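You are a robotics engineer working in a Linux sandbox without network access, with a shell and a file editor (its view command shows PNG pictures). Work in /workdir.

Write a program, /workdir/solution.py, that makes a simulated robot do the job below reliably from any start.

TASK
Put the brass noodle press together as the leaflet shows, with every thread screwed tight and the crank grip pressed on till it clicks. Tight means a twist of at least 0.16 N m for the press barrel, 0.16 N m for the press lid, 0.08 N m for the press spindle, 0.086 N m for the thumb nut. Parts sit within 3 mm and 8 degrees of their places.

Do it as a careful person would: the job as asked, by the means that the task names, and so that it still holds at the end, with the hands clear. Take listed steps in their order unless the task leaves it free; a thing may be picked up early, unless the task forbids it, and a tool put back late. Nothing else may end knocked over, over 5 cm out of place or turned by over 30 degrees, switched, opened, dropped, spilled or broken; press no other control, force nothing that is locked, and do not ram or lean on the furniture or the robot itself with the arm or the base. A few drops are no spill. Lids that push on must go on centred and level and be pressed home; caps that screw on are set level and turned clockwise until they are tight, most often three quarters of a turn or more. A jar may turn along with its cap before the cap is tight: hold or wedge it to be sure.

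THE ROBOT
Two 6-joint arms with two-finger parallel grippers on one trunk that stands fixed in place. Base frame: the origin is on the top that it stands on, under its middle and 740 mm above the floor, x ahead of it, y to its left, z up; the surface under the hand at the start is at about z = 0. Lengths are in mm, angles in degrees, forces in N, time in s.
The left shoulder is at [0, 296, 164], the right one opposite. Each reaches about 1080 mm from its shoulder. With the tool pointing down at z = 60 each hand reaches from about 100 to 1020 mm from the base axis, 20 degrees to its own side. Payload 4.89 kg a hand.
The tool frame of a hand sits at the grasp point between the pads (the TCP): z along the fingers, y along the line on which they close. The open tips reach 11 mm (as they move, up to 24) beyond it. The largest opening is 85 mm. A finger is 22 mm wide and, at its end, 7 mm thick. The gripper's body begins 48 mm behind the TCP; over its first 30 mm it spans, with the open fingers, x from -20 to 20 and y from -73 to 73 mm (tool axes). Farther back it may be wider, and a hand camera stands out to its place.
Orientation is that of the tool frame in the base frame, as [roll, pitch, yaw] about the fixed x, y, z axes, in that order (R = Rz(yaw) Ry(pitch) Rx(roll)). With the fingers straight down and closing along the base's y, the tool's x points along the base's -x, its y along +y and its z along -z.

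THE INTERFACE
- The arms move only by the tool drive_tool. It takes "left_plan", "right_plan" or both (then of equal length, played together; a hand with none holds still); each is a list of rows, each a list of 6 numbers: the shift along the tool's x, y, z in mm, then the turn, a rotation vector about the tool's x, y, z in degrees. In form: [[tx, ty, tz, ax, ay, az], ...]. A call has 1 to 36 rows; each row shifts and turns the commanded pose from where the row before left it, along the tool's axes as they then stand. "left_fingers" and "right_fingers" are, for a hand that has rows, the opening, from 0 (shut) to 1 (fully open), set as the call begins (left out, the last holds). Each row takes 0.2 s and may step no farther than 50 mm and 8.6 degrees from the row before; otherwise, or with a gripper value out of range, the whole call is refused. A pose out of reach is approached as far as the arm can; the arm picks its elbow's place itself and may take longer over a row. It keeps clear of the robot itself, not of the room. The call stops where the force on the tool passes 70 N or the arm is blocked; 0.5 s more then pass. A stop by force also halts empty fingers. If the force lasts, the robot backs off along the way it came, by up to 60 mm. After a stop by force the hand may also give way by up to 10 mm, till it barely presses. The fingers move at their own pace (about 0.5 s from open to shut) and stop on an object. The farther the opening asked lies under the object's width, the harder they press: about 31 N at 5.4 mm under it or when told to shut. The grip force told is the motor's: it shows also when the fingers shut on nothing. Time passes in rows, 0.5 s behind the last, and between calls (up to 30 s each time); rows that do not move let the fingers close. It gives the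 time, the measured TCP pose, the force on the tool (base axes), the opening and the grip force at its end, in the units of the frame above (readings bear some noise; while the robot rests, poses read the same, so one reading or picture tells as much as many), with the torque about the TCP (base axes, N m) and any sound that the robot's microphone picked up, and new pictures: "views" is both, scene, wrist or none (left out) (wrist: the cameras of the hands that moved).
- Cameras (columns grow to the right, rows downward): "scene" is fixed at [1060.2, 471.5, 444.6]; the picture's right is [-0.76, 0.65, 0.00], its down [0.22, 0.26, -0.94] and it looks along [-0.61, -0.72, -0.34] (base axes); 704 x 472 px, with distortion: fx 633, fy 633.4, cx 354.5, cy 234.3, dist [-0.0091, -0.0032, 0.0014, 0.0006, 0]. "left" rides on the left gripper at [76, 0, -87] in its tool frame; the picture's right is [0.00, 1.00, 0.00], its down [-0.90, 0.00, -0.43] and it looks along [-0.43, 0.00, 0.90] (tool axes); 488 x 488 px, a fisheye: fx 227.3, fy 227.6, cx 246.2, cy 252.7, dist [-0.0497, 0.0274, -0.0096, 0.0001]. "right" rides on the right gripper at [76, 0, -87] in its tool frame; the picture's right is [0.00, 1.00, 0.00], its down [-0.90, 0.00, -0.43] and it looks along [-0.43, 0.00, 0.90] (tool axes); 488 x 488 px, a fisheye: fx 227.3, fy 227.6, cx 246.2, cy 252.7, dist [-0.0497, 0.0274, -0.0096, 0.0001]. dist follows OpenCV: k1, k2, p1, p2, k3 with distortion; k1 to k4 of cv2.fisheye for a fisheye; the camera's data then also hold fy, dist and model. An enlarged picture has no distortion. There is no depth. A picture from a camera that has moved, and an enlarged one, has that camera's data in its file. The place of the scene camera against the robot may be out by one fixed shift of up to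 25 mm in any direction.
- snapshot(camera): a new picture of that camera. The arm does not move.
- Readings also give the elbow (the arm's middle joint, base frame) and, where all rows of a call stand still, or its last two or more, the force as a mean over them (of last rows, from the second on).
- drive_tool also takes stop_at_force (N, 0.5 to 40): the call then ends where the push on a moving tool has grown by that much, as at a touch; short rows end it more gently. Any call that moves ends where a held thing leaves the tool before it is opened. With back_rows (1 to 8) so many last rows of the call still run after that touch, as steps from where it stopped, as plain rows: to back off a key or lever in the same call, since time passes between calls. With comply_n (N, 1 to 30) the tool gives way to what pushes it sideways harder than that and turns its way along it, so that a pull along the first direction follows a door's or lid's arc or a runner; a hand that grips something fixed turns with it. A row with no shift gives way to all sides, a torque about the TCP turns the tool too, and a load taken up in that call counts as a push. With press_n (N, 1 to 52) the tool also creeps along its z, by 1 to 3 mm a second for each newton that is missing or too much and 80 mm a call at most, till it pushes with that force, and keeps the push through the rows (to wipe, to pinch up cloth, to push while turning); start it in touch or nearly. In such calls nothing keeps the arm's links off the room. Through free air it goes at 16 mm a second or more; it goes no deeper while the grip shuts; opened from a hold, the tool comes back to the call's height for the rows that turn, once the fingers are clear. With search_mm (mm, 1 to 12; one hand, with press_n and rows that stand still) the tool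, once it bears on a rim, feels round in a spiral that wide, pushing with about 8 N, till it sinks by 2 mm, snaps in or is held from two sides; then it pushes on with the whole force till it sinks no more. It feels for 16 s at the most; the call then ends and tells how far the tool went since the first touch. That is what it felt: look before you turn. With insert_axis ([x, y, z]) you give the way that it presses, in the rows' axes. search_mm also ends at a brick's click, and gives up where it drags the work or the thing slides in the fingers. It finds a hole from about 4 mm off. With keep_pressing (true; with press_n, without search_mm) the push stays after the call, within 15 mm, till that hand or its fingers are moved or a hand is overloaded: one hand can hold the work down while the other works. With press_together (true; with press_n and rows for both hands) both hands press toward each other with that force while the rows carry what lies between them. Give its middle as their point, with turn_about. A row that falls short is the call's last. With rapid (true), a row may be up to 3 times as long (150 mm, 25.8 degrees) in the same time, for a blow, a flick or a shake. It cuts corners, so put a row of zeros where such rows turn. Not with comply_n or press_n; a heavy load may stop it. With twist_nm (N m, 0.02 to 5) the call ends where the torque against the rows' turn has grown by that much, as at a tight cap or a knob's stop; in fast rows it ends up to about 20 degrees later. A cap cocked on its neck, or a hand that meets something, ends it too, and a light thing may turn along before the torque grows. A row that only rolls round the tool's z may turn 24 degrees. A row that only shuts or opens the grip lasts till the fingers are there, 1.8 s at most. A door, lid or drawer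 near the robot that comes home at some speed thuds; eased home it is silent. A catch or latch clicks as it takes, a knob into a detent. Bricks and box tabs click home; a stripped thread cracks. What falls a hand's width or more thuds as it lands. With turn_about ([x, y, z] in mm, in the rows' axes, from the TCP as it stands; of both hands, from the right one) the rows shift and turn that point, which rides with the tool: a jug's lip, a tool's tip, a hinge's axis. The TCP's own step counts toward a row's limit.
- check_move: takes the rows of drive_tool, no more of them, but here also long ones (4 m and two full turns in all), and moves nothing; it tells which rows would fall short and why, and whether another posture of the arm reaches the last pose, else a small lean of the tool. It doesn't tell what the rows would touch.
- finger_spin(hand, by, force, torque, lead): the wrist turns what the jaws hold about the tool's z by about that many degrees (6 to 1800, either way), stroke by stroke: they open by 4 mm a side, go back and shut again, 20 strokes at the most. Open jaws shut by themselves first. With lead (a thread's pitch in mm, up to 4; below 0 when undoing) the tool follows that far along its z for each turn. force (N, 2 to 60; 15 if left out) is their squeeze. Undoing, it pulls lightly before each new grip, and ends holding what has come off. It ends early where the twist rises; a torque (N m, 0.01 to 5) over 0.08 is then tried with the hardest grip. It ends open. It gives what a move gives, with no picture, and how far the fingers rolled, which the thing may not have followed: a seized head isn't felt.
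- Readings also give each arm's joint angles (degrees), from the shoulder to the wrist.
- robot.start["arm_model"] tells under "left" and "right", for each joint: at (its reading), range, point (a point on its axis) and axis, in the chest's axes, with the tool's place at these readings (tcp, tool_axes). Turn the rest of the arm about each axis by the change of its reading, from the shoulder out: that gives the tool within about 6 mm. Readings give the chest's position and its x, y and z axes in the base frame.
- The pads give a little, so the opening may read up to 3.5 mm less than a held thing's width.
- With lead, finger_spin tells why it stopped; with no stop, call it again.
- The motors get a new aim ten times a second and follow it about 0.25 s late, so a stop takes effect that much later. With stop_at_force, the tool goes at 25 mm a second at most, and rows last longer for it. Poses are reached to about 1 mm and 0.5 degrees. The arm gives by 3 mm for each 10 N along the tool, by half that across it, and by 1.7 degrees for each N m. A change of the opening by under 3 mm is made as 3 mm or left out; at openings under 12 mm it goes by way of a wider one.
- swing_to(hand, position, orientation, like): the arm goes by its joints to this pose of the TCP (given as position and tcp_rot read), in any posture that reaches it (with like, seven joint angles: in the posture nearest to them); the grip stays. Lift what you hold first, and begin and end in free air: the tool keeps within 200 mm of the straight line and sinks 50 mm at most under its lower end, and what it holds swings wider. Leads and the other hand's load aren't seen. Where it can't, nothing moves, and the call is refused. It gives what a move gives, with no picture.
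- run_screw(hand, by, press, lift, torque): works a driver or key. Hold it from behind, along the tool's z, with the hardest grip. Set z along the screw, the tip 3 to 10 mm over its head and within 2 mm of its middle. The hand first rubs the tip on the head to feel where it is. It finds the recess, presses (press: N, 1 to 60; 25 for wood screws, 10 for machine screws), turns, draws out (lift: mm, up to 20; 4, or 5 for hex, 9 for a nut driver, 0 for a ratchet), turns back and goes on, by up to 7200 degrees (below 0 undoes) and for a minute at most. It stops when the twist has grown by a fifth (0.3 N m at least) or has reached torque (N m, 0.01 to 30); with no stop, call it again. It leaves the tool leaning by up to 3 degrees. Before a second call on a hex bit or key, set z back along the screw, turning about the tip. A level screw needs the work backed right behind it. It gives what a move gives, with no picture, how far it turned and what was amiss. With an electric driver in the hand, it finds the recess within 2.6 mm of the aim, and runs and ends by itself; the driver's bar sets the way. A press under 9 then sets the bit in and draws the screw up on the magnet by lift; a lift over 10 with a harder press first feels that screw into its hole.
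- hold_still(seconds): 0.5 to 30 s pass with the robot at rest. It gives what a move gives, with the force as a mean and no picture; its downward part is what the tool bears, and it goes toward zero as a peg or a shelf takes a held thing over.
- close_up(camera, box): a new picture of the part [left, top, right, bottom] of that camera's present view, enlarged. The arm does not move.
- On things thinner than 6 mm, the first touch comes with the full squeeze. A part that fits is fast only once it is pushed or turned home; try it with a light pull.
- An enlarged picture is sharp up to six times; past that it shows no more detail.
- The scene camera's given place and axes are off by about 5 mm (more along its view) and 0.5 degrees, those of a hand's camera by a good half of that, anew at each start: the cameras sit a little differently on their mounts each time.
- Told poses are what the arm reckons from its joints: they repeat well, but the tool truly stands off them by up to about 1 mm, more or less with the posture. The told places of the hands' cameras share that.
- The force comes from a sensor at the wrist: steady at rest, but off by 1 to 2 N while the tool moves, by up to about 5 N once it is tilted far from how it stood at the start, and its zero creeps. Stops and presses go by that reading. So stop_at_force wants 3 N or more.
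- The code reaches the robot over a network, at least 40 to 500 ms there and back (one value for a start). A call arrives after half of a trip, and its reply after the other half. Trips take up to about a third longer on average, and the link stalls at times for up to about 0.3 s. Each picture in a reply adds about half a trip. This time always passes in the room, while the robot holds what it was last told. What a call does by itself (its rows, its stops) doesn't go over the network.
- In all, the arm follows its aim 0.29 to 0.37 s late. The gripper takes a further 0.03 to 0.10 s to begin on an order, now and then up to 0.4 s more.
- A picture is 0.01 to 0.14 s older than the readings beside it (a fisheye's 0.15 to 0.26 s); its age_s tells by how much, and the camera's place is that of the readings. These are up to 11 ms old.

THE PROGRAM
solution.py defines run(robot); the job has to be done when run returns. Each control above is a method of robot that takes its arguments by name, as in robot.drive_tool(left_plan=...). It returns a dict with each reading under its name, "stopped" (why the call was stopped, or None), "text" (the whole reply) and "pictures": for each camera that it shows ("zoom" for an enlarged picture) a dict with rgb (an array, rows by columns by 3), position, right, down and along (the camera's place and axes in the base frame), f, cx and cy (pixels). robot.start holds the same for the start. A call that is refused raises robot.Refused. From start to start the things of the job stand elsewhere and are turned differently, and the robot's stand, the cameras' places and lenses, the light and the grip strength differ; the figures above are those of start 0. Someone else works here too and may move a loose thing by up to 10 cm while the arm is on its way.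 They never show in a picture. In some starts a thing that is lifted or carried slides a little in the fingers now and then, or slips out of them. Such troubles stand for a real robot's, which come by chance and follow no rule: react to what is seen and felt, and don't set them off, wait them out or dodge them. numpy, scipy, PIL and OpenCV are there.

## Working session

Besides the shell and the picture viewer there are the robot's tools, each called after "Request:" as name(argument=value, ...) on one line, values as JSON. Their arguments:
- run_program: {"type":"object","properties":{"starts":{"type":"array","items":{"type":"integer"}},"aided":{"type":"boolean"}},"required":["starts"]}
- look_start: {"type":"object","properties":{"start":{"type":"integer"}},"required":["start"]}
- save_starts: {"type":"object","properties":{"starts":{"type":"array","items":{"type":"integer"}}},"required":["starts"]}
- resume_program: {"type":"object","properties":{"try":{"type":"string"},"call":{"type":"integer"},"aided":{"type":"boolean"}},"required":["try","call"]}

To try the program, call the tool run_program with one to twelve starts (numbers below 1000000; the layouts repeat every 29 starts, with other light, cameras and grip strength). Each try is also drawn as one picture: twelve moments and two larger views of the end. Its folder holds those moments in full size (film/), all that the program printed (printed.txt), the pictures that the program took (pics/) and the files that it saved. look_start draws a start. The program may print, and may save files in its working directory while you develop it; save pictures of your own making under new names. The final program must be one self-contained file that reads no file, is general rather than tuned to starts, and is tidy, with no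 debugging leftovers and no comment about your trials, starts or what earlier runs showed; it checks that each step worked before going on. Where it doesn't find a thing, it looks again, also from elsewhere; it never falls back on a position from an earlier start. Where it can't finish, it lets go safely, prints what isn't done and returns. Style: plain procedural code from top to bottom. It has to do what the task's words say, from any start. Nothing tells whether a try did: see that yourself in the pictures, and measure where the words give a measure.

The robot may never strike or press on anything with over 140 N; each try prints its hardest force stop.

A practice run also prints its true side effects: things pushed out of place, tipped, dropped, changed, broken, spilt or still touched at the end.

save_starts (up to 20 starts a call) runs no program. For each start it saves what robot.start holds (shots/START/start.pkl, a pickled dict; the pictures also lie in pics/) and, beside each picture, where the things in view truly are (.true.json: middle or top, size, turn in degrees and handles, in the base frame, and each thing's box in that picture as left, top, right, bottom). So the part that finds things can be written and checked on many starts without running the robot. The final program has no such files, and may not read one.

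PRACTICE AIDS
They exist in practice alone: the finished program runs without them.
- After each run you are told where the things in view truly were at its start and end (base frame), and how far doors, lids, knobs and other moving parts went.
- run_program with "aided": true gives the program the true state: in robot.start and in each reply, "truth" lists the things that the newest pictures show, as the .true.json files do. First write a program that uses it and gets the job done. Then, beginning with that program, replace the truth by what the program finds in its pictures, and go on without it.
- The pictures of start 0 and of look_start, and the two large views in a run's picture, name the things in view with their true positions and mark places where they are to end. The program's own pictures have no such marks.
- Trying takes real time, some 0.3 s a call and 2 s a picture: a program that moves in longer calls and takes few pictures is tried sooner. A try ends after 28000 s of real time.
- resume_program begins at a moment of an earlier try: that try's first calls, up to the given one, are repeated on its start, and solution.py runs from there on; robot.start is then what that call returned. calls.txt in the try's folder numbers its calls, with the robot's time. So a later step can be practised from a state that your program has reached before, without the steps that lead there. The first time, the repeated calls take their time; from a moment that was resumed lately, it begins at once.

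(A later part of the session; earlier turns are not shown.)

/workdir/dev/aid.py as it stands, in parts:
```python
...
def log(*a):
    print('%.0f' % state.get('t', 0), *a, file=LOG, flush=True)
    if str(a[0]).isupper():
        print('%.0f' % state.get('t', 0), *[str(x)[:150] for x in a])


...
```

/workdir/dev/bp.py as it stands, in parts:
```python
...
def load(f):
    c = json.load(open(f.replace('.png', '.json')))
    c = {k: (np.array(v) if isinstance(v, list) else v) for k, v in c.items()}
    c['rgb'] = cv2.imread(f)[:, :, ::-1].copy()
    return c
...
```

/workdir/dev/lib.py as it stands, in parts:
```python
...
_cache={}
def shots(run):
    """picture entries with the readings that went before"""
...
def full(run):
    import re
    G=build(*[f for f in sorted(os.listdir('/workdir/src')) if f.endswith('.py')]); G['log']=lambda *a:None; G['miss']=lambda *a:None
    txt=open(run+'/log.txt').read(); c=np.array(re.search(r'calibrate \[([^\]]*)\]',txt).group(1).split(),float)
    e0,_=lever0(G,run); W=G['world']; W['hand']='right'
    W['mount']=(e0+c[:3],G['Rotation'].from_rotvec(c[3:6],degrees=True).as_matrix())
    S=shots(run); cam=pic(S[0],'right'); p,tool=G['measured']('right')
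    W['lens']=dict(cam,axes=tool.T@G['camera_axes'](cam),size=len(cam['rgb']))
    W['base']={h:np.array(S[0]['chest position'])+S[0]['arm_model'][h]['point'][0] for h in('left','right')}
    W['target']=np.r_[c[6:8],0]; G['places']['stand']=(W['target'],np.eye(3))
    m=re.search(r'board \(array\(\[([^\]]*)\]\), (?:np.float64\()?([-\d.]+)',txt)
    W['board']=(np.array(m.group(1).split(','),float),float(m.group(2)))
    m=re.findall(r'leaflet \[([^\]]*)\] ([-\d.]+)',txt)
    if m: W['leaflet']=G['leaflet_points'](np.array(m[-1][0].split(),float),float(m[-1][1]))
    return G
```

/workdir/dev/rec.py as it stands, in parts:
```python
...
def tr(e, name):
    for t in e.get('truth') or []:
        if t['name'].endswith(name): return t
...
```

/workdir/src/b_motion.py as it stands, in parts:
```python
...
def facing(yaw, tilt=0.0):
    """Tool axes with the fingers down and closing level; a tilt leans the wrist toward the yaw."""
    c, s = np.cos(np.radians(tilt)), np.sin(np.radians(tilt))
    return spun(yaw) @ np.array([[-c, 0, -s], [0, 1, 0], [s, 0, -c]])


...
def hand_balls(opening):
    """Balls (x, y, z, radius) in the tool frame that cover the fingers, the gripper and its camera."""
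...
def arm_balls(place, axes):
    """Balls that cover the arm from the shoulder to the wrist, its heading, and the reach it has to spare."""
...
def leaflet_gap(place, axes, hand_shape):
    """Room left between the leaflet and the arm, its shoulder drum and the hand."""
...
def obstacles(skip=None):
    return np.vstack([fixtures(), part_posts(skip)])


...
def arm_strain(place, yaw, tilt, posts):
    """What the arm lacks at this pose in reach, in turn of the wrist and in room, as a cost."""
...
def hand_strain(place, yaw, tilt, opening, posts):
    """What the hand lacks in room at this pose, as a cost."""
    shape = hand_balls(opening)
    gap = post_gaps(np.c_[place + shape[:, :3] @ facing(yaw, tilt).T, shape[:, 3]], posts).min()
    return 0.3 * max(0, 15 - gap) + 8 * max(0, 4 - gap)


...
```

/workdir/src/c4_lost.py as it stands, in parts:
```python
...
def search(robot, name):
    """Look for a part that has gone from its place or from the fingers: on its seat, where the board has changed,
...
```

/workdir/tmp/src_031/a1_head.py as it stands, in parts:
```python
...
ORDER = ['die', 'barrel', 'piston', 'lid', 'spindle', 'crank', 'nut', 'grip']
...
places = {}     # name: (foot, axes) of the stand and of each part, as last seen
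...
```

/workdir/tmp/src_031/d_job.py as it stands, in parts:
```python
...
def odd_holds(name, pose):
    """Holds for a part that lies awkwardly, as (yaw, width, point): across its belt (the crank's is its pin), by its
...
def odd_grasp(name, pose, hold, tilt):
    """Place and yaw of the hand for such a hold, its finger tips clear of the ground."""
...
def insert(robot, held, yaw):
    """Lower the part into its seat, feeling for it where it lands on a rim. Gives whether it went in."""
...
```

Request:
run_program(starts=[20,49,78,22,51,80,10,23], aided=true)

```text
start 20: the program ran to its end; ended at 694 s after 395 calls; force stops 0; side effects: none; picture: runs/034_start20/film.png
truly, at the start (base frame, mm): noodle die middle [730.0, -224.0, 18.0], turned -150.0 degrees; press piston middle [606.0, -470.0, 42.0], turned 124.0 degrees; press crank middle [635.0, 31.0, 36.0], turned 90.0 degrees; press barrel middle [483.0, -305.0, 55.0], turned -9.0 degrees; press lid middle [425.0, -442.0, 26.0], turned 74.0 degrees; press spindle middle [452.0, 105.0, 42.0], turned -72.0 degrees; thumb nut middle [573.0, 108.0, 20.0], turned -31.0 degrees; crank grip middle [498.0, 102.0, 32.0], turned -100.0 degrees; press stand middle [565.0, -160.0, 40.0], turned 90.0 degrees; tambi press work board middle [555.0, -160.0, 20.0], turned 90.0 degrees; tambi press leaflet middle [214.0, -121.0, 133.0], turned 85.0 degrees; maize cup middle [280.0, -680.0, 168.0], turned -90.0 degrees
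truly, at the end (base frame, mm): noodle die middle [566.0, -159.0, 70.0], turned -86.0 degrees; press piston middle [566.0, -159.0, 108.0], turned 143.0 degrees; press crank middle [566.0, -128.0, 194.0], turned 89.0 degrees; press barrel middle [566.0, -159.0, 105.0], turned -16.0 degrees; press lid middle [566.0, -159.0, 151.0], turned -107.0 degrees; press spindle middle [566.0, -159.0, 170.0], turned -1.0 degrees; thumb nut middle [566.0, -159.0, 196.0], turned 91.0 degrees; crank grip middle [567.0, -96.0, 208.0], turned -118.0 degrees; press stand middle [566.0, -159.0, 40.0], turned 90.0 degrees; tambi press work board middle [555.0, -160.0, 20.0], turned 90.0 degrees; tambi press leaflet middle [226.0, -123.0, 133.0], turned 88.0 degrees
53 SURVEY missing ['die']
62 FALLEN die [ 730. -224.    3.] 30 0.84 30
62 TURN die 59 [ 726. -224.   36.] 0 -15 -45 62.0
126 LOST die [ 472. -138.   77.] True
145 FALLEN die [ 432. -127.   12.] 0 0.83 0
183 FALLEN die [445. -59.  11.] 0 0.81 0
315 SLID piston [ 0.4  0.  -2.2] lean 0.4 0.8 err [-0.1  0.3  0.5] tilt 0
The press is assembled.

start 49: the program ran to its end; ended at 806 s after 431 calls; force stops 0; side effects: none; picture: runs/034_start49/film.png
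truly, at the start (base frame, mm): noodle die middle [730.0, -224.0, 18.0], turned -150.0 degrees; press piston middle [606.0, -470.0, 42.0], turned 124.0 degrees; press crank middle [635.0, 31.0, 36.0], turned 90.0 degrees; press barrel middle [483.0, -305.0, 55.0], turned -9.0 degrees; press lid middle [425.0, -442.0, 26.0], turned 74.0 degrees; press spindle middle [452.0, 105.0, 42.0], turned -72.0 degrees; thumb nut middle [573.0, 108.0, 20.0], turned -31.0 degrees; crank grip middle [498.0, 102.0, 32.0], turned -100.0 degrees; tambi press leaflet middle [214.0, -121.0, 133.0], turned 85.0 degrees; press stand middle [565.0, -160.0, 40.0], turned 90.0 degrees; tambi press work board middle [555.0, -160.0, 20.0], turned 90.0 degrees; maize cup middle [280.0, -680.0, 168.0], turned -90.0 degrees
truly, at the end (base frame, mm): noodle die middle [565.0, -160.0, 70.0], turned 140.0 degrees; press piston middle [565.0, -160.0, 108.0], turned -62.0 degrees; press crank middle [566.0, -129.0, 194.0], turned 89.0 degrees; press barrel middle [565.0, -160.0, 105.0], turned -17.0 degrees; press lid middle [565.0, -160.0, 151.0], turned -110.0 degrees; press spindle middle [565.0, -160.0, 170.0], turned 0.0 degrees; thumb nut middle [565.0, -160.0, 196.0], turned 81.0 degrees; crank grip middle [566.0, -96.0, 208.0], turned -118.0 degrees; press stand middle [565.0, -160.0, 40.0], turned 90.0 degrees; tambi press work board middle [555.0, -160.0, 20.0], turned 90.0 degrees; tambi press leaflet middle [225.0, -126.0, 133.0], turned 88.0 degrees
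56 SURVEY missing ['die']
64 FALLEN die [ 730. -224.    2.] 30 0.89 30
64 TURN die 58 [ 727. -224.   36.] -1 -15 -45 62.0
122 LOST die [ 466. -134.   77.] True
143 FALLEN die [ 434. -125.   12.] 179 0.73 0
143 TURN die 42 [ 431. -114.   37.] -72 -45 55 62.0
205 FALLEN die [417. -63.  12.] 0 0.76 0
335 LOST piston [ 497. -325.  156.] True
357 FALLEN piston [ 485. -278.   14.] 107 0.73 107
357 TURN piston 17 [ 477. -252.   40.] -80 -45 55 32.0
The press is assembled.

start 78: the program ran to its end; ended at 660 s after 353 calls; force stops 0; side effects: none; picture: runs/034_start78/film.png
truly, at the start (base frame, mm): noodle die middle [730.0, -224.0, 18.0], turned -150.0 degrees; press piston middle [606.0, -470.0, 42.0], turned 124.0 degrees; press crank middle [635.0, 31.0, 36.0], turned 90.0 degrees; press barrel middle [483.0, -305.0, 55.0], turned -9.0 degrees; press lid middle [425.0, -442.0, 26.0], turned 74.0 degrees; press spindle middle [452.0, 105.0, 42.0], turned -72.0 degrees; thumb nut middle [573.0, 108.0, 20.0], turned -31.0 degrees; crank grip middle [498.0, 102.0, 32.0], turned -100.0 degrees; press stand middle [565.0, -160.0, 40.0], turned 90.0 degrees; tambi press work board middle [555.0, -160.0, 20.0], turned 90.0 degrees; tambi press leaflet middle [214.0, -121.0, 133.0], turned 85.0 degrees; maize cup middle [280.0, -680.0, 168.0], turned -90.0 degrees
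truly, at the end (base frame, mm): noodle die middle [565.0, -160.0, 70.0], turned 130.0 degrees; press piston middle [566.0, -160.0, 108.0], turned 144.0 degrees; press crank middle [566.0, -129.0, 194.0], turned 89.0 degrees; press barrel middle [565.0, -160.0, 105.0], turned -16.0 degrees; press lid middle [565.0, -160.0, 151.0], turned -108.0 degrees; press spindle middle [565.0, -160.0, 170.0], turned -1.0 degrees; thumb nut middle [565.0, -160.0, 196.0], turned 89.0 degrees; crank grip middle [566.0, -96.0, 208.0], turned -118.0 degrees; press stand middle [565.0, -160.0, 40.0], turned 89.0 degrees; tambi press work board middle [555.0, -160.0, 20.0], turned 90.0 degrees; tambi press leaflet middle [240.0, -131.0, 133.0], turned 90.0 degrees
58 SURVEY missing ['die']
72 FALLEN die [ 730. -224.    3.] 30 0.81 30
72 TURN die 53 [ 727. -224.   37.] 0 -15 -45 62.0
The press is assembled.

start 22: the program ran to its end; ended at 605 s after 334 calls; force stops 0; side effects: none; picture: runs/034_start22/film.png
truly, at the start (base frame, mm): noodle die middle [588.0, 22.0, 20.0], turned 27.0 degrees; press piston middle [518.0, -286.0, 42.0], turned 123.0 degrees; press crank middle [356.0, 188.0, 36.0], turned 135.0 degrees; press barrel middle [478.0, -214.0, 55.0], turned -58.0 degrees; press lid middle [680.0, -111.0, 26.0], turned 63.0 degrees; press spindle middle [507.0, 73.0, 42.0], turned -149.0 degrees; thumb nut middle [294.0, 124.0, 20.0], turned -52.0 degrees; crank grip middle [291.0, 194.0, 32.0], turned 134.0 degrees; press stand middle [442.0, 4.0, 40.0], turned 135.0 degrees; tambi press work board middle [435.0, -4.0, 20.0], turned 135.0 degrees; maize cup middle [608.0, -566.0, 168.0], turned -45.0 degrees; tambi press leaflet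 middle [191.0, -233.0, 133.0], turned 123.0 degrees
truly, at the end (base frame, mm): noodle die middle [442.0, 3.0, 70.0], turned 27.0 degrees; press piston middle [442.0, 4.0, 108.0], turned 157.0 degrees; press crank middle [421.0, 26.0, 194.0], turned 132.0 degrees; press barrel middle [442.0, 4.0, 105.0], turned -56.0 degrees; press lid middle [442.0, 4.0, 151.0], turned -123.0 degrees; press spindle middle [442.0, 4.0, 170.0], turned -47.0 degrees; thumb nut middle [442.0, 4.0, 196.0], turned 86.0 degrees; crank grip middle [399.0, 51.0, 208.0], turned 35.0 degrees; press stand middle [442.0, 4.0, 40.0], turned 134.0 degrees; tambi press work board middle [435.0, -4.0, 20.0], turned 135.0 degrees; tambi press leaflet middle [191.0, -233.0, 133.0], turned 123.0 degrees
553 FALLEN grip [328. 157.  12.] 0 0.79 0
The press is assembled.

start 51: the program ran to its end; ended at 639 s after 328 calls; force stops 0; side effects: none; picture: runs/034_start51/film.png
truly, at the start (base frame, mm): noodle die middle [588.0, 22.0, 20.0], turned 27.0 degrees; press piston middle [518.0, -286.0, 42.0], turned 123.0 degrees; press crank middle [356.0, 189.0, 36.0], turned 135.0 degrees; press barrel middle [478.0, -213.0, 55.0], turned -58.0 degrees; press lid middle [680.0, -111.0, 26.0], turned 63.0 degrees; press spindle middle [507.0, 73.0, 42.0], turned -149.0 degrees; thumb nut middle [294.0, 125.0, 20.0], turned -52.0 degrees; crank grip middle [291.0, 194.0, 32.0], turned 134.0 degrees; maize cup middle [608.0, -565.0, 168.0], turned -45.0 degrees; press stand middle [442.0, 4.0, 40.0], turned 135.0 degrees; tambi press work board middle [435.0, -3.0, 20.0], turned 135.0 degrees; groundnut cup middle [714.0, -657.0, 168.0], turned -45.0 degrees
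truly, at the end (base frame, mm): noodle die middle [442.0, 5.0, 70.0], turned 32.0 degrees; press piston middle [442.0, 5.0, 108.0], turned 157.0 degrees; press crank middle [420.0, 27.0, 194.0], turned 134.0 degrees; press barrel middle [442.0, 5.0, 105.0], turned -9.0 degrees; press lid middle [442.0, 5.0, 152.0], turned -120.0 degrees; press spindle middle [442.0, 5.0, 170.0], turned -46.0 degrees; thumb nut middle [442.0, 5.0, 196.0], turned 88.0 degrees; crank grip middle [398.0, 50.0, 208.0], turned 117.0 degrees; press stand middle [442.0, 5.0, 40.0], turned 135.0 degrees; tambi press work board middle [435.0, -3.0, 20.0], turned 135.0 degrees; tambi press leaflet middle [191.0, -233.0, 133.0], turned 123.0 degrees
106 FALLEN barrel [ 541. -204.   12.] 0 0.82 0
The press is assembled.

start 80: the program ran to its end; ended at 593 s after 336 calls; force stops 0; side effects: none; picture: runs/034_start80/film.png
truly, at the start (base frame, mm): noodle die middle [588.0, 22.0, 20.0], turned 27.0 degrees; press piston middle [518.0, -286.0, 42.0], turned 123.0 degrees; press crank middle [356.0, 188.0, 36.0], turned 135.0 degrees; press barrel middle [478.0, -214.0, 55.0], turned -58.0 degrees; press lid middle [680.0, -111.0, 26.0], turned 63.0 degrees; press spindle middle [507.0, 73.0, 42.0], turned -149.0 degrees; thumb nut middle [294.0, 124.0, 20.0], turned -52.0 degrees; crank grip middle [291.0, 194.0, 32.0], turned 134.0 degrees; press stand middle [442.0, 4.0, 40.0], turned 135.0 degrees; tambi press work board middle [435.0, -4.0, 20.0], turned 135.0 degrees; tambi press leaflet middle [191.0, -233.0, 133.0], turned 123.0 degrees; maize cup middle [608.0, -566.0, 168.0], turned -45.0 degrees
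truly, at the end (base frame, mm): noodle die middle [442.0, 4.0, 70.0], turned 32.0 degrees; press piston middle [443.0, 4.0, 108.0], turned 157.0 degrees; press crank middle [421.0, 26.0, 194.0], turned 134.0 degrees; press barrel middle [442.0, 3.0, 105.0], turned -56.0 degrees; press lid middle [442.0, 3.0, 151.0], turned -127.0 degrees; press spindle middle [442.0, 3.0, 170.0], turned -46.0 degrees; thumb nut middle [442.0, 4.0, 196.0], turned 143.0 degrees; crank grip middle [398.0, 49.0, 208.0], turned 117.0 degrees; press stand middle [442.0, 3.0, 40.0], turned 135.0 degrees; tambi press work board middle [435.0, -4.0, 20.0], turned 135.0 degrees; tambi press leaflet middle [191.0, -233.0, 133.0], turned 123.0 degrees
404 NO GRIP nut False 42.2
430 FALLEN nut [245. 157.  12.] 2 0.61 0
The press is assembled.

start 10: the program ran to its end; ended at 630 s after 329 calls; force stops 0; side effects: none; picture: runs/034_start10/film.png
truly, at the start (base frame, mm): noodle die middle [433.0, -559.0, 20.0], turned 159.0 degrees; press piston middle [484.0, -356.0, 42.0], turned -137.0 degrees; press crank middle [585.0, -19.0, 36.0], turned 90.0 degrees; press barrel middle [665.0, -365.0, 55.0], turned -51.0 degrees; press lid middle [374.0, -327.0, 26.0], turned -109.0 degrees; press spindle middle [509.0, 105.0, 42.0], turned -87.0 degrees; thumb nut middle [531.0, -34.0, 20.0], turned -171.0 degrees; crank grip middle [485.0, 51.0, 32.0], turned 5.0 degrees; tambi press leaflet middle [210.0, -163.0, 133.0], turned 93.0 degrees; press stand middle [515.0, -210.0, 40.0], turned 90.0 degrees; tambi press work board middle [505.0, -210.0, 20.0], turned 90.0 degrees
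truly, at the end (base frame, mm): noodle die middle [515.0, -209.0, 70.0], turned -178.0 degrees; press piston middle [515.0, -210.0, 108.0], turned -119.0 degrees; press crank middle [517.0, -178.0, 194.0], turned 86.0 degrees; press barrel middle [515.0, -210.0, 105.0], turned -62.0 degrees; press lid middle [515.0, -210.0, 151.0], turned 61.0 degrees; press spindle middle [515.0, -210.0, 170.0], turned -2.0 degrees; thumb nut middle [515.0, -210.0, 196.0], turned -91.0 degrees; crank grip middle [519.0, -146.0, 208.0], turned -29.0 degrees; press stand middle [515.0, -210.0, 40.0], turned 90.0 degrees; tambi press work board middle [505.0, -210.0, 20.0], turned 90.0 degrees; tambi press leaflet middle [216.0, -165.0, 133.0], turned 95.0 degrees
The press is assembled.

start 23: the program ran to its end; ended at 562 s after 318 calls; force stops 0; side effects: none; picture: runs/034_start23/film.png
truly, at the start (base frame, mm): noodle die middle [544.0, -228.0, 20.0], turned 87.0 degrees; press piston middle [747.0, -132.0, 42.0], turned 27.0 degrees; press crank middle [427.0, 118.0, 36.0], turned 135.0 degrees; press barrel middle [457.0, -168.0, 55.0], turned 46.0 degrees; press lid middle [631.0, -33.0, 26.0], turned -58.0 degrees; press spindle middle [286.0, 146.0, 42.0], turned -147.0 degrees; thumb nut middle [313.0, 48.0, 20.0], turned 144.0 degrees; crank grip middle [404.0, 60.0, 32.0], turned -97.0 degrees; maize cup middle [679.0, -636.0, 168.0], turned -45.0 degrees; press stand middle [513.0, -67.0, 40.0], turned 135.0 degrees; tambi press work board middle [506.0, -74.0, 20.0], turned 135.0 degrees; groundnut cup middle [785.0, -728.0, 168.0], turned -45.0 degrees; bean cup middle [573.0, -742.0, 168.0], turned -45.0 degrees; tambi press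 leaflet middle [287.0, -342.0, 133.0], turned 118.0 degrees
truly, at the end (base frame, mm): noodle die middle [513.0, -67.0, 70.0], turned 104.0 degrees; press piston middle [513.0, -66.0, 108.0], turned 39.0 degrees; press crank middle [491.0, -44.0, 194.0], turned 134.0 degrees; press barrel middle [512.0, -67.0, 105.0], turned 30.0 degrees; press lid middle [512.0, -67.0, 151.0], turned 75.0 degrees; press spindle middle [512.0, -67.0, 170.0], turned -135.0 degrees; thumb nut middle [512.0, -67.0, 196.0], turned -140.0 degrees; crank grip middle [468.0, -21.0, 208.0], turned -107.0 degrees; press stand middle [512.0, -67.0, 40.0], turned 135.0 degrees; tambi press work board middle [506.0, -74.0, 20.0], turned 135.0 degrees; tambi press leaflet middle [287.0, -342.0, 133.0], turned 118.0 degrees
166 LOST lid [631. -33. 110.] True
188 FALLEN lid [633. -33.  12.] 0 0.66 0
The press is assembled.
```

```bash
cd /workdir && for s in 20 49 78; do echo == $s; awk '$1>50 && $1<215' runs/034_start$s/log.txt | grep -vE "barrel|creep" | sed -e 's/np.float64//g; s/array//g; s/  */ /g' | cut -c1-190 | head -28; done; echo; grep -B6 -A8 "NO GRIP" runs/034_start80/log.txt | sed -e 's/np.float64//g; s/array//g; s/  */ /g' | cut -c1-160
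```

```text
== 20
53 loose die [ 729.2 -220.5 -0. ] 0.22 err [-0.8 3.5 4. ] tilt 30
53 loose die [ 603.3 -462.9 12.4] 0.35 err [-126.7 -238.9 16.4] tilt 30
53 loose die [762.7 -27.7 0. ] 0.15 err [ 32.7 196.3 4. ] tilt 30
53 SURVEY missing ['die']
53 spots [((0.4), ([ 728., -226., 20.])), ((0.3), ([765., 91., 20.])), ((0.17), ([ 449., -560., 20.])), ((0.1), ([482., 10., 20.])), ((0.06), ([ 373., -490., 20.]))]
62 FALLEN die [ 730. -224. 3.] 30 0.84 30
62 TURN die 59 [ 726. -224. 36.] 0 -15 -45 62.0
98 . {'stop_at_force': 12} the right upper arm leant on something, up to 8 N
100 . {'stop_at_force': 5} the right upper arm leant on something, up to 20 N
102 . {'right_fingers': 0.0} the right upper arm leant on something, up to 8 N
102 rest die 19.7 [ 430. -117. 34.] -68 -45 from 0 -15
109 . {} the right upper arm leant on something, up to 7 N
111 . {'stop_at_force': 3} stopped in row 8: the force on the tool changed by as much as was asked
112 put down die [ 0.4 -0.7 2.1] 0
118 loose die [ 434.4 -128.8 12. ] 0.97 err [-0.6 0.2 -0. ] tilt 0
121 loose die [ 434.5 -128.8 12. ] 0.98 err [-0.5 0.2 -0. ] tilt 0
121 centre die yaw 22 tilt 0 opening 62.0 [ 0.48 -0.27 0. ]
124 taken die 0.95 lean 0.2 in tool [ 0.73 0.1 29.31]
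126 . {} stopped in row 5: the held thing left the tool; the commanded pose is now the measured one
126 LOST die [ 472. -138. 77.] True
138 spots [((0.68), ([ 430., -126., 20.])), ((0.2), ([ 322., -321., 20.]))]
145 FALLEN die [ 432. -127. 12.] 0 0.83 0
163 loose die [ 443.6 -125.3 12.5] 0.09 err [ -1.4 -66.3 0.5] tilt 0
177 spots [((0.69), ([442., -56., 20.])), ((0.19), ([ 322., -321., 20.]))]
183 FALLEN die [445. -59. 11.] 0 0.81 0
202 loose die [445.3 -58.7 11.7] 0.98 err [ 0.3 0.3 -0.3] tilt 0
205 loose die [445.2 -58.7 12. ] 0.98 err [0.2 0.3 0. ] tilt 0
205 centre die yaw -122 tilt 0 opening 62.0 [ 0.1 0.43 -0. ]
== 49
52 loose die [ 600.4 -461.6 12. ] 0.37 err [-129.6 -237.6 16. ] tilt 30
52 loose die [767.2 -25.7 -0. ] 0.15 err [ 37.2 198.3 4. ] tilt 30
52 loose die [ 7.276e+02 -2.205e+02 5.000e-01] 0.18 err [-2.4 3.5 4.5] tilt 30
56 loose die [ 480.2 -539.8 0. ] 0.22 err [-249.8 -315.8 4. ] tilt 30
56 loose die [ 5.069e+02 -5.388e+02 5.000e-01] 0.17 err [-223.1 -314.8 4.5] tilt 30
56 loose die [ 746.2 -219.3 0. ] 0.2 err [16.2 4.7 4. ] tilt 30
56 SURVEY missing ['die']
56 spots [((0.31), ([ 726., -227., 20.])), ((0.25), ([ 449., -558., 20.])), ((0.09), ([ 374., -489., 20.])), ((0.07), ([479., 6., 20.])), ((0.06), ([769., 95., 20.]))]
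64 FALLEN die [ 730. -224. 2.] 30 0.89 30
64 TURN die 58 [ 727. -224. 36.] -1 -15 -45 62.0
91 . {'right_fingers': 0.7294117647058823} the right upper arm leant on something, up to 5 N
97 . {'stop_at_force': 5} the right upper arm leant on something, up to 16 N
99 . {'right_fingers': 0.0} the right upper arm leant on something, up to 16 N
99 rest die 18.4 [ 431. -116. 34.] -68 -45 from -1 -15
105 . {} the right upper arm leant on something, up to 14 N
107 . {'stop_at_force': 3} stopped in row 7: the force on the tool changed by as much as was asked
108 put down die [-0.5 -0.4 1.8] 0
114 loose die [ 435.5 -126.2 11.6] 0.93 err [ 0.5 -0.2 -0.4] tilt 0
117 loose die [ 435.4 -126.1 11.8] 0.93 err [ 0.4 -0.1 -0.2] tilt 0
117 centre die yaw 22 tilt 0 opening 62.0 [-0.5 0.25 0. ]
120 taken die 0.92 lean 0.2 in tool [-2.000e-01 2.000e-02 2.943e+01]
122 . {} stopped in row 5: the held thing left the tool; the commanded pose is now the measured one
122 LOST die [ 466. -134. 77.] True
137 spots [((0.69), ([ 431., -126., 20.])), ((0.15), ([ 321., -323., 20.]))]
143 FALLEN die [ 434. -125. 12.] 179 0.73 0
143 TURN die 42 [ 431. -114. 37.] -72 -45 55 62.0
170 rest die 40.2 [ 441. -113. 42.] -72 55 from -72 -45
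179 . {'stop_at_force': 3} stopped in row 8: the force on the tool changed by as much as was asked
== 78
54 loose die [ 4.844e+02 -5.396e+02 -5.000e-01] 0.23 err [-245.6 -315.6 3.5] tilt 30
54 loose die [ 5.263e+02 -5.384e+02 -5.000e-01] 0.15 err [-203.7 -314.4 3.5] tilt 30
54 loose die [ 5.126e+02 -5.395e+02 5.000e-01] 0.14 err [-217.4 -315.5 4.5] tilt 30
58 loose die [ 730.1 -220.9 -0. ] 0.19 err [0.1 3.1 4. ] tilt 30
58 loose die [ 7.651e+02 -2.570e+01 5.000e-01] 0.15 err [ 35.1 198.3 4.5] tilt 30
58 SURVEY missing ['die']
58 spots [((0.33), ([ 727., -225., 20.])), ((0.19), ([ 456., -559., 20.])), ((0.08), ([ 376., -491., 20.]))]
72 . {'right_fingers': 1.0} the right upper arm leant on something, up to 23 N
72 FALLEN die [ 730. -224. 3.] 30 0.81 30
72 TURN die 53 [ 727. -224. 37.] 0 -15 -45 62.0
112 rest die 17.2 [ 433. -177. 34.] -76 -45 from 0 -15
121 . {'stop_at_force': 3} stopped in row 8: the force on the tool changed by as much as was asked
122 put down die [-0.1 -0.1 1.8] 0
128 loose die [ 435.3 -187.6 12.1] 0.95 err [-0.7 0.4 0.1] tilt 0
132 loose die [ 435.4 -187.5 12. ] 0.95 err [-0.6 0.5 -0. ] tilt 0
132 centre die yaw 14 tilt 0 opening 62.0 [-0.27 0.17 -0. ]
135 taken die 0.94 lean 0.0 in tool [ 0.21 0.09 29.77]
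138 held die [-0. -0.1 0. ] lean 0.4 0.94 err [ 0. 0.7 -0.3] tilt 0
143 . {'stop_at_force': 4} stopped in row 9: the force on the tool changed by as much as was asked
143 down die [-0.05 0.02 0.04] [0.2, -0.2, 1.0]
152 on press die [-0.32 0.03 0.25] lean 0.0 0.94
152 target [ 564.97 -159.85 0. ] None
171 . {'stop_at_force': 4} stopped in row 12: the force on the tool changed by as much as was asked
198 . {'twist_nm': 0.08} stopped in row 13: the torque grew by the amount asked; the commanded pose is now the measured one
213 target [ 564.77 -160.19 147.34] None

383 held crank [-0.1 -0.1 0.2] lean 0.5 0.77 err [ 0.3 -0.5 0.3] tilt 0
389 down crank [ 0.17 -0.01 -0.61] [-0.5, -0.4, 2.4]
397 on press crank [ 0.12 0.01 -0.02] lean 6.4 0.79
397 target [442.7 3.18 199.29] 134.9343001966114
401 loose nut [294.4 124.1 11.9] 0.88 err [ 0.4 -0.9 -0.1] tilt 0
404 loose nut [289.1 123.6 11.6] 0.24 err [ 43.1 -33.4 -0.4] tilt 0
404 NO GRIP nut False 42.2
408 loose nut [294. 112.1 12. ] 0.18 err [ 48. -44.9 -0. ] tilt 0
424 spots [((0.64), ([243., 157., 20.]))]
430 FALLEN nut [245. 157. 12.] 2 0.61 0
444 loose nut [245.8 156.3 11.8] 0.85 err [-0.2 -0.7 -0.2] tilt 0
447 loose nut [245.8 156.4 11.7] 0.83 err [-0.2 -0.6 -0.3] tilt 0
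447 centre nut yaw -61 tilt 0 opening 41.5 [-0.53 0.16 0. ]
450 taken nut 0.77 lean 0.1 in tool [-0.4 -0.17 30.84]
457 held nut [ 0.5 -0. -0.2] lean 0.1 0.69 err [-1. -0.4 -1. ] tilt 1
```

```bash
cd /workdir && cat > tmp/t11.py <<'E'
import sys,time; sys.path.insert(0,'/workdir/dev')
from lib import *
def true_pose(G,t,n):
    c=np.array(t['centre'],float)
    return (np.r_[c[:2]-(31.3*G['level'](t['yaw'])[:2] if n=='crank' else 0),t['foot_top_z'][0]],G['spun'](t['yaw']))
run='/workdir/runs/034_start78'; G=full(run); S=shots(run); globals().update({k:v for k,v in G.items() if not k.startswith('__')})
T={o:next(tr(s,o) for s in S if tr(s,o)) for o in ORDER}
for o in T: places[o]=true_pose(G,T[o],o)
ax=Rotation.from_euler('y',30,degrees=True).as_matrix(); places['die']=(np.array([730,-224,18.])-8*ax[:,2],ax)
posts=obstacles('die')
print([l for l in open(run+'/log.txt') if 'leaflet' in l])
for hold in odd_holds('die',places['die']):
    if hold[1]<40: continue
    for tilt in range(-55,56,10):
        place,yaw=odd_grasp('die',places['die'],hold,tilt); a=facing(yaw,tilt)
        print(round(yaw),tilt,place.round(),'gap %.0f'%leaflet_gap(place,a,hand_balls(85)),'arm %.0f'%arm_strain(place,yaw,tilt,posts),'hand %.0f'%hand_strain(place,yaw,tilt,62,posts), 'heading %.0f'%arm_balls(place,a)[1])
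for e in load(run):
    if 58<e.get('t',0)<125 and e['method']=='drive_tool':
        p=np.array(e['right_position']); a=Rotation.from_euler('xyz',e['right_tcp_rot'],degrees=True).as_matrix()
        print(round(e['t']),p,e['right_tcp_rot'],'gap %.0f'%leaflet_gap(p,a,hand_balls(85)),'leant' in e['text'], tr(e,'leaflet'))
for e in S:
    t=tr(e,'leaflet')
    if t and e['t']<200: print(round(e['t']),t['centre'],t['yaw'],end='; ')
E
python3 tmp/t11.py
```

```text
Traceback (most recent call last):
  File "/workdir/tmp/t11.py", line 11, in <module>
    print([l for l in open(run+'/log.txt') if 'leaflet' in l])
                           ~~~^~~~~~~~~~~
TypeError: unsupported operand type(s) for +: 'function' and 'str'
```

```bash
cd /workdir && sed -i "s/if not k.startswith('__')/if not k.startswith('__') and k!='run'/" tmp/t11.py && python3 tmp/t11.py | cut -c1-200
```

```text
['20 leaflet [ 214.00109662 -120.83775708    0.        ] 85.64999999999998 1.2762367\n']
0 -55 [ 718. -224.   29.] gap -39 arm 877 hand 270 heading 8
0 -45 [ 720. -224.   31.] gap -26 arm 395 hand 149 heading 7
0 -35 [ 722. -224.   33.] gap -18 arm 55 hand 3 heading 7
0 -25 [ 724. -224.   34.] gap -15 arm 49 hand 0 heading 6
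0 -15 [ 727. -224.   35.] gap -16 arm 52 hand 0 heading 6
0 -5 [ 730. -224.   36.] gap -21 arm 62 hand 0 heading 5
0 5 [ 732. -224.   36.] gap -29 arm 79 hand 0 heading 5
0 15 [ 735. -224.   35.] gap -36 arm 92 hand 0 heading 5
0 25 [ 738. -224.   34.] gap -37 arm 94 hand 0 heading 4
0 35 [ 740. -224.   33.] gap -38 arm 96 hand 0 heading 4
0 45 [ 742. -224.   31.] gap -38 arm 99 hand 0 heading 4
0 55 [ 744. -224.   29.] gap -42 arm 495 hand 0 heading 4
180 -55 [ 744. -224.   29.] gap -42 arm 656 hand 0 heading 4
180 -45 [ 742. -224.   31.] gap -38 arm 240 hand 0 heading 4
180 -35 [ 740. -224.   33.] gap -38 arm 215 hand 0 heading 4
180 -25 [ 738. -224.   34.] gap -37 arm 190 hand 0 heading 4
180 -15 [ 735. -224.   35.] gap -36 arm 167 hand 0 heading 5
180 -5 [ 732. -224.   36.] gap -29 arm 130 hand 0 heading 5
180 5 [ 730. -224.   36.] gap -21 arm 110 hand 0 heading 5
180 15 [ 727. -224.   35.] gap -16 arm 116 hand 0 heading 6
180 25 [ 724. -224.   34.] gap -15 arm 129 hand 0 heading 6
180 35 [ 722. -224.   33.] gap -18 arm 151 hand 0 heading 7
180 45 [ 720. -224.   31.] gap -26 arm 505 hand 2 heading 7
180 55 [ 718. -224.   29.] gap -39 arm 1004 hand 108 heading 8
65 [ 719.2 -128.3  228.3] [179.9, -24.8, -84.8] gap 11 False None
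72 [ 647.4 -279.7  229.1] [179.8, -25.0, 35.4] gap 11 True None
101 [ 727.5 -224.   228.8] [-179.9, -0.2, 180.0] gap -2 False None
108 [ 726.7 -224.3   66.3] [-180.0, 15.0, 179.9] gap -10 False None
110 [ 727.5 -223.7   36.5] [-180.0, 15.1, 179.9] gap -16 False None
112 [ 727.6 -223.7   36.7] [-180.0, 15.1, 179.9] gap -16 False None
118 [ 432.3 -176.8   45.5] [-179.8, 45.2, 104.3] gap 73 False {'name': 'tambi press leaflet', 'centre': [240.0, -131.0, 133.0], 'size': [420.0, 193.0, 265.0], 'yaw': 90.0, 'tilt': 0, 'foot_top_z': [0.
121 [ 432.4 -177.    35. ] [-179.8, 45.3, 104.3] gap 68 False {'name': 'tambi press leaflet', 'centre': [240.0, -131.0, 133.0], 'size': [420.0, 193.0, 265.0], 'yaw': 90.0, 'tilt': 0, 'foot_top_z': [0.
122 [ 432.5 -177.    35.8] [-179.8, 45.3, 104.3] gap 69 False {'name': 'tambi press leaflet', 'centre': [240.0, -131.0, 133.0], 'size': [420.0, 193.0, 265.0], 'yaw': 90.0, 'tilt': 0, 'foot_top_z': [0.
123 [ 432.5 -177.1   35.9] [179.6, 45.1, 103.8] gap 68 False {'name': 'tambi press leaflet', 'centre': [240.0, -131.0, 133.0], 'size': [420.0, 193.0, 265.0], 'yaw': 90.0, 'tilt': 0, 'foot_top_z': [0.0
125 [ 431.9 -177.    78.6] [179.6, 45.0, 103.9] gap 88 False {'name': 'tambi press leaflet', 'centre': [240.0, -131.0, 133.0], 'size': [420.0, 193.0, 265.0], 'yaw': 90.0, 'tilt': 0, 'foot_top_z': [0.0
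0 [214.0, -121.0, 133.0] 85.0; 6 [214.0, -121.0, 133.0] 85.0; 6 [214.0, -121.0, 133.0] 85.0; 10 [214.0, -121.0, 133.0] 85.0; 10 [214.0, -121.0, 133.0] 85.0; 12 [214.0, -121.0, 133.0] 85.0; 15 [214.0, 
```

```bash
cd /workdir && cat > tmp/t12.py <<'E'
import sys,time,re; sys.path.insert(0,'/workdir/dev')
from lib import *
import lib
runs=[r for p in sys.argv[2:] for r in sorted(glob.glob('/workdir/runs/'+p))][int(sys.argv[1])::2]
for rn in runs:
    G=full(rn); Rot=G['Rotation']; prev=None; out=[]
    if 'leaflet' not in G['world']: print(rn,'no leaflet'); continue
    hb=G['hand_balls'](85)
    for e in load(rn):
        if e['method']=='drive_tool' and 'right_plan' in e['kw'] and prev is not None:
            p,a=prev; gaps=[G['leaflet_gap'](p,a,hb)]
            rows=np.array(e['kw']['right_plan'])
            if np.abs(rows[:,:3]).sum()>30:
                for r in rows:
                    p=p+a@r[:3]; a=a@Rot.from_rotvec(r[3:],degrees=True).as_matrix(); gaps.append(G['leaflet_gap'](p,a,hb))
                m=re.search(r'the right ([a-z ]+) leant on something, up to (\d+)',e['text'])
                if m or min(gaps)<min(gaps[0],gaps[-1],2)-2: out.append('%d%s:%.0f/%.0f/%.0f%s'%(e['t'],e['tag'][:6],gaps[0],min(gaps),gaps[-1],' %s %sN'%(m[1][:5],m[2]) if m else ''))
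        if 'right_position' in e: prev=(np.array(e['right_position']),Rot.from_euler('xyz',e['right_tcp_rot'],degrees=True).as_matrix())
    if out: print(rn[-11:],' | '.join(out),flush=True)
    lib._cache.clear()
E
(python3 tmp/t12.py 0 '029_*' '03[0145]_*' > tmp/o1.txt & python3 tmp/t12.py 1 '029_*' '03[0145]_*' > tmp/o2.txt; wait); cat tmp/o1.txt tmp/o2.txt | sort; grep -h "leant" runs/0[23]*/log.txt | sed -e 's/.*the right \(.*\) leant.*/\1/' | sort | uniq -c
```

```text
029_start32 173:41/-11/-11 upper 4N | 184:-19/-19/48 upper 9N
029_start41 148:-1/-1/28 upper 11N
034_start20 97:-4/-13/-13 upper 8N | 100:-12/-19/-19 upper 20N | 108:-19/-19/52 upper 7N
034_start49 91:21/-15/-14 upper 5N | 96:-12/-18/-18 upper 16N | 105:-18/-18/54 upper 14N
034_start78 72see_fa:11/-27/10 upper 23N | 100:11/-4/-1
      6 forearm
    162 upper arm
```

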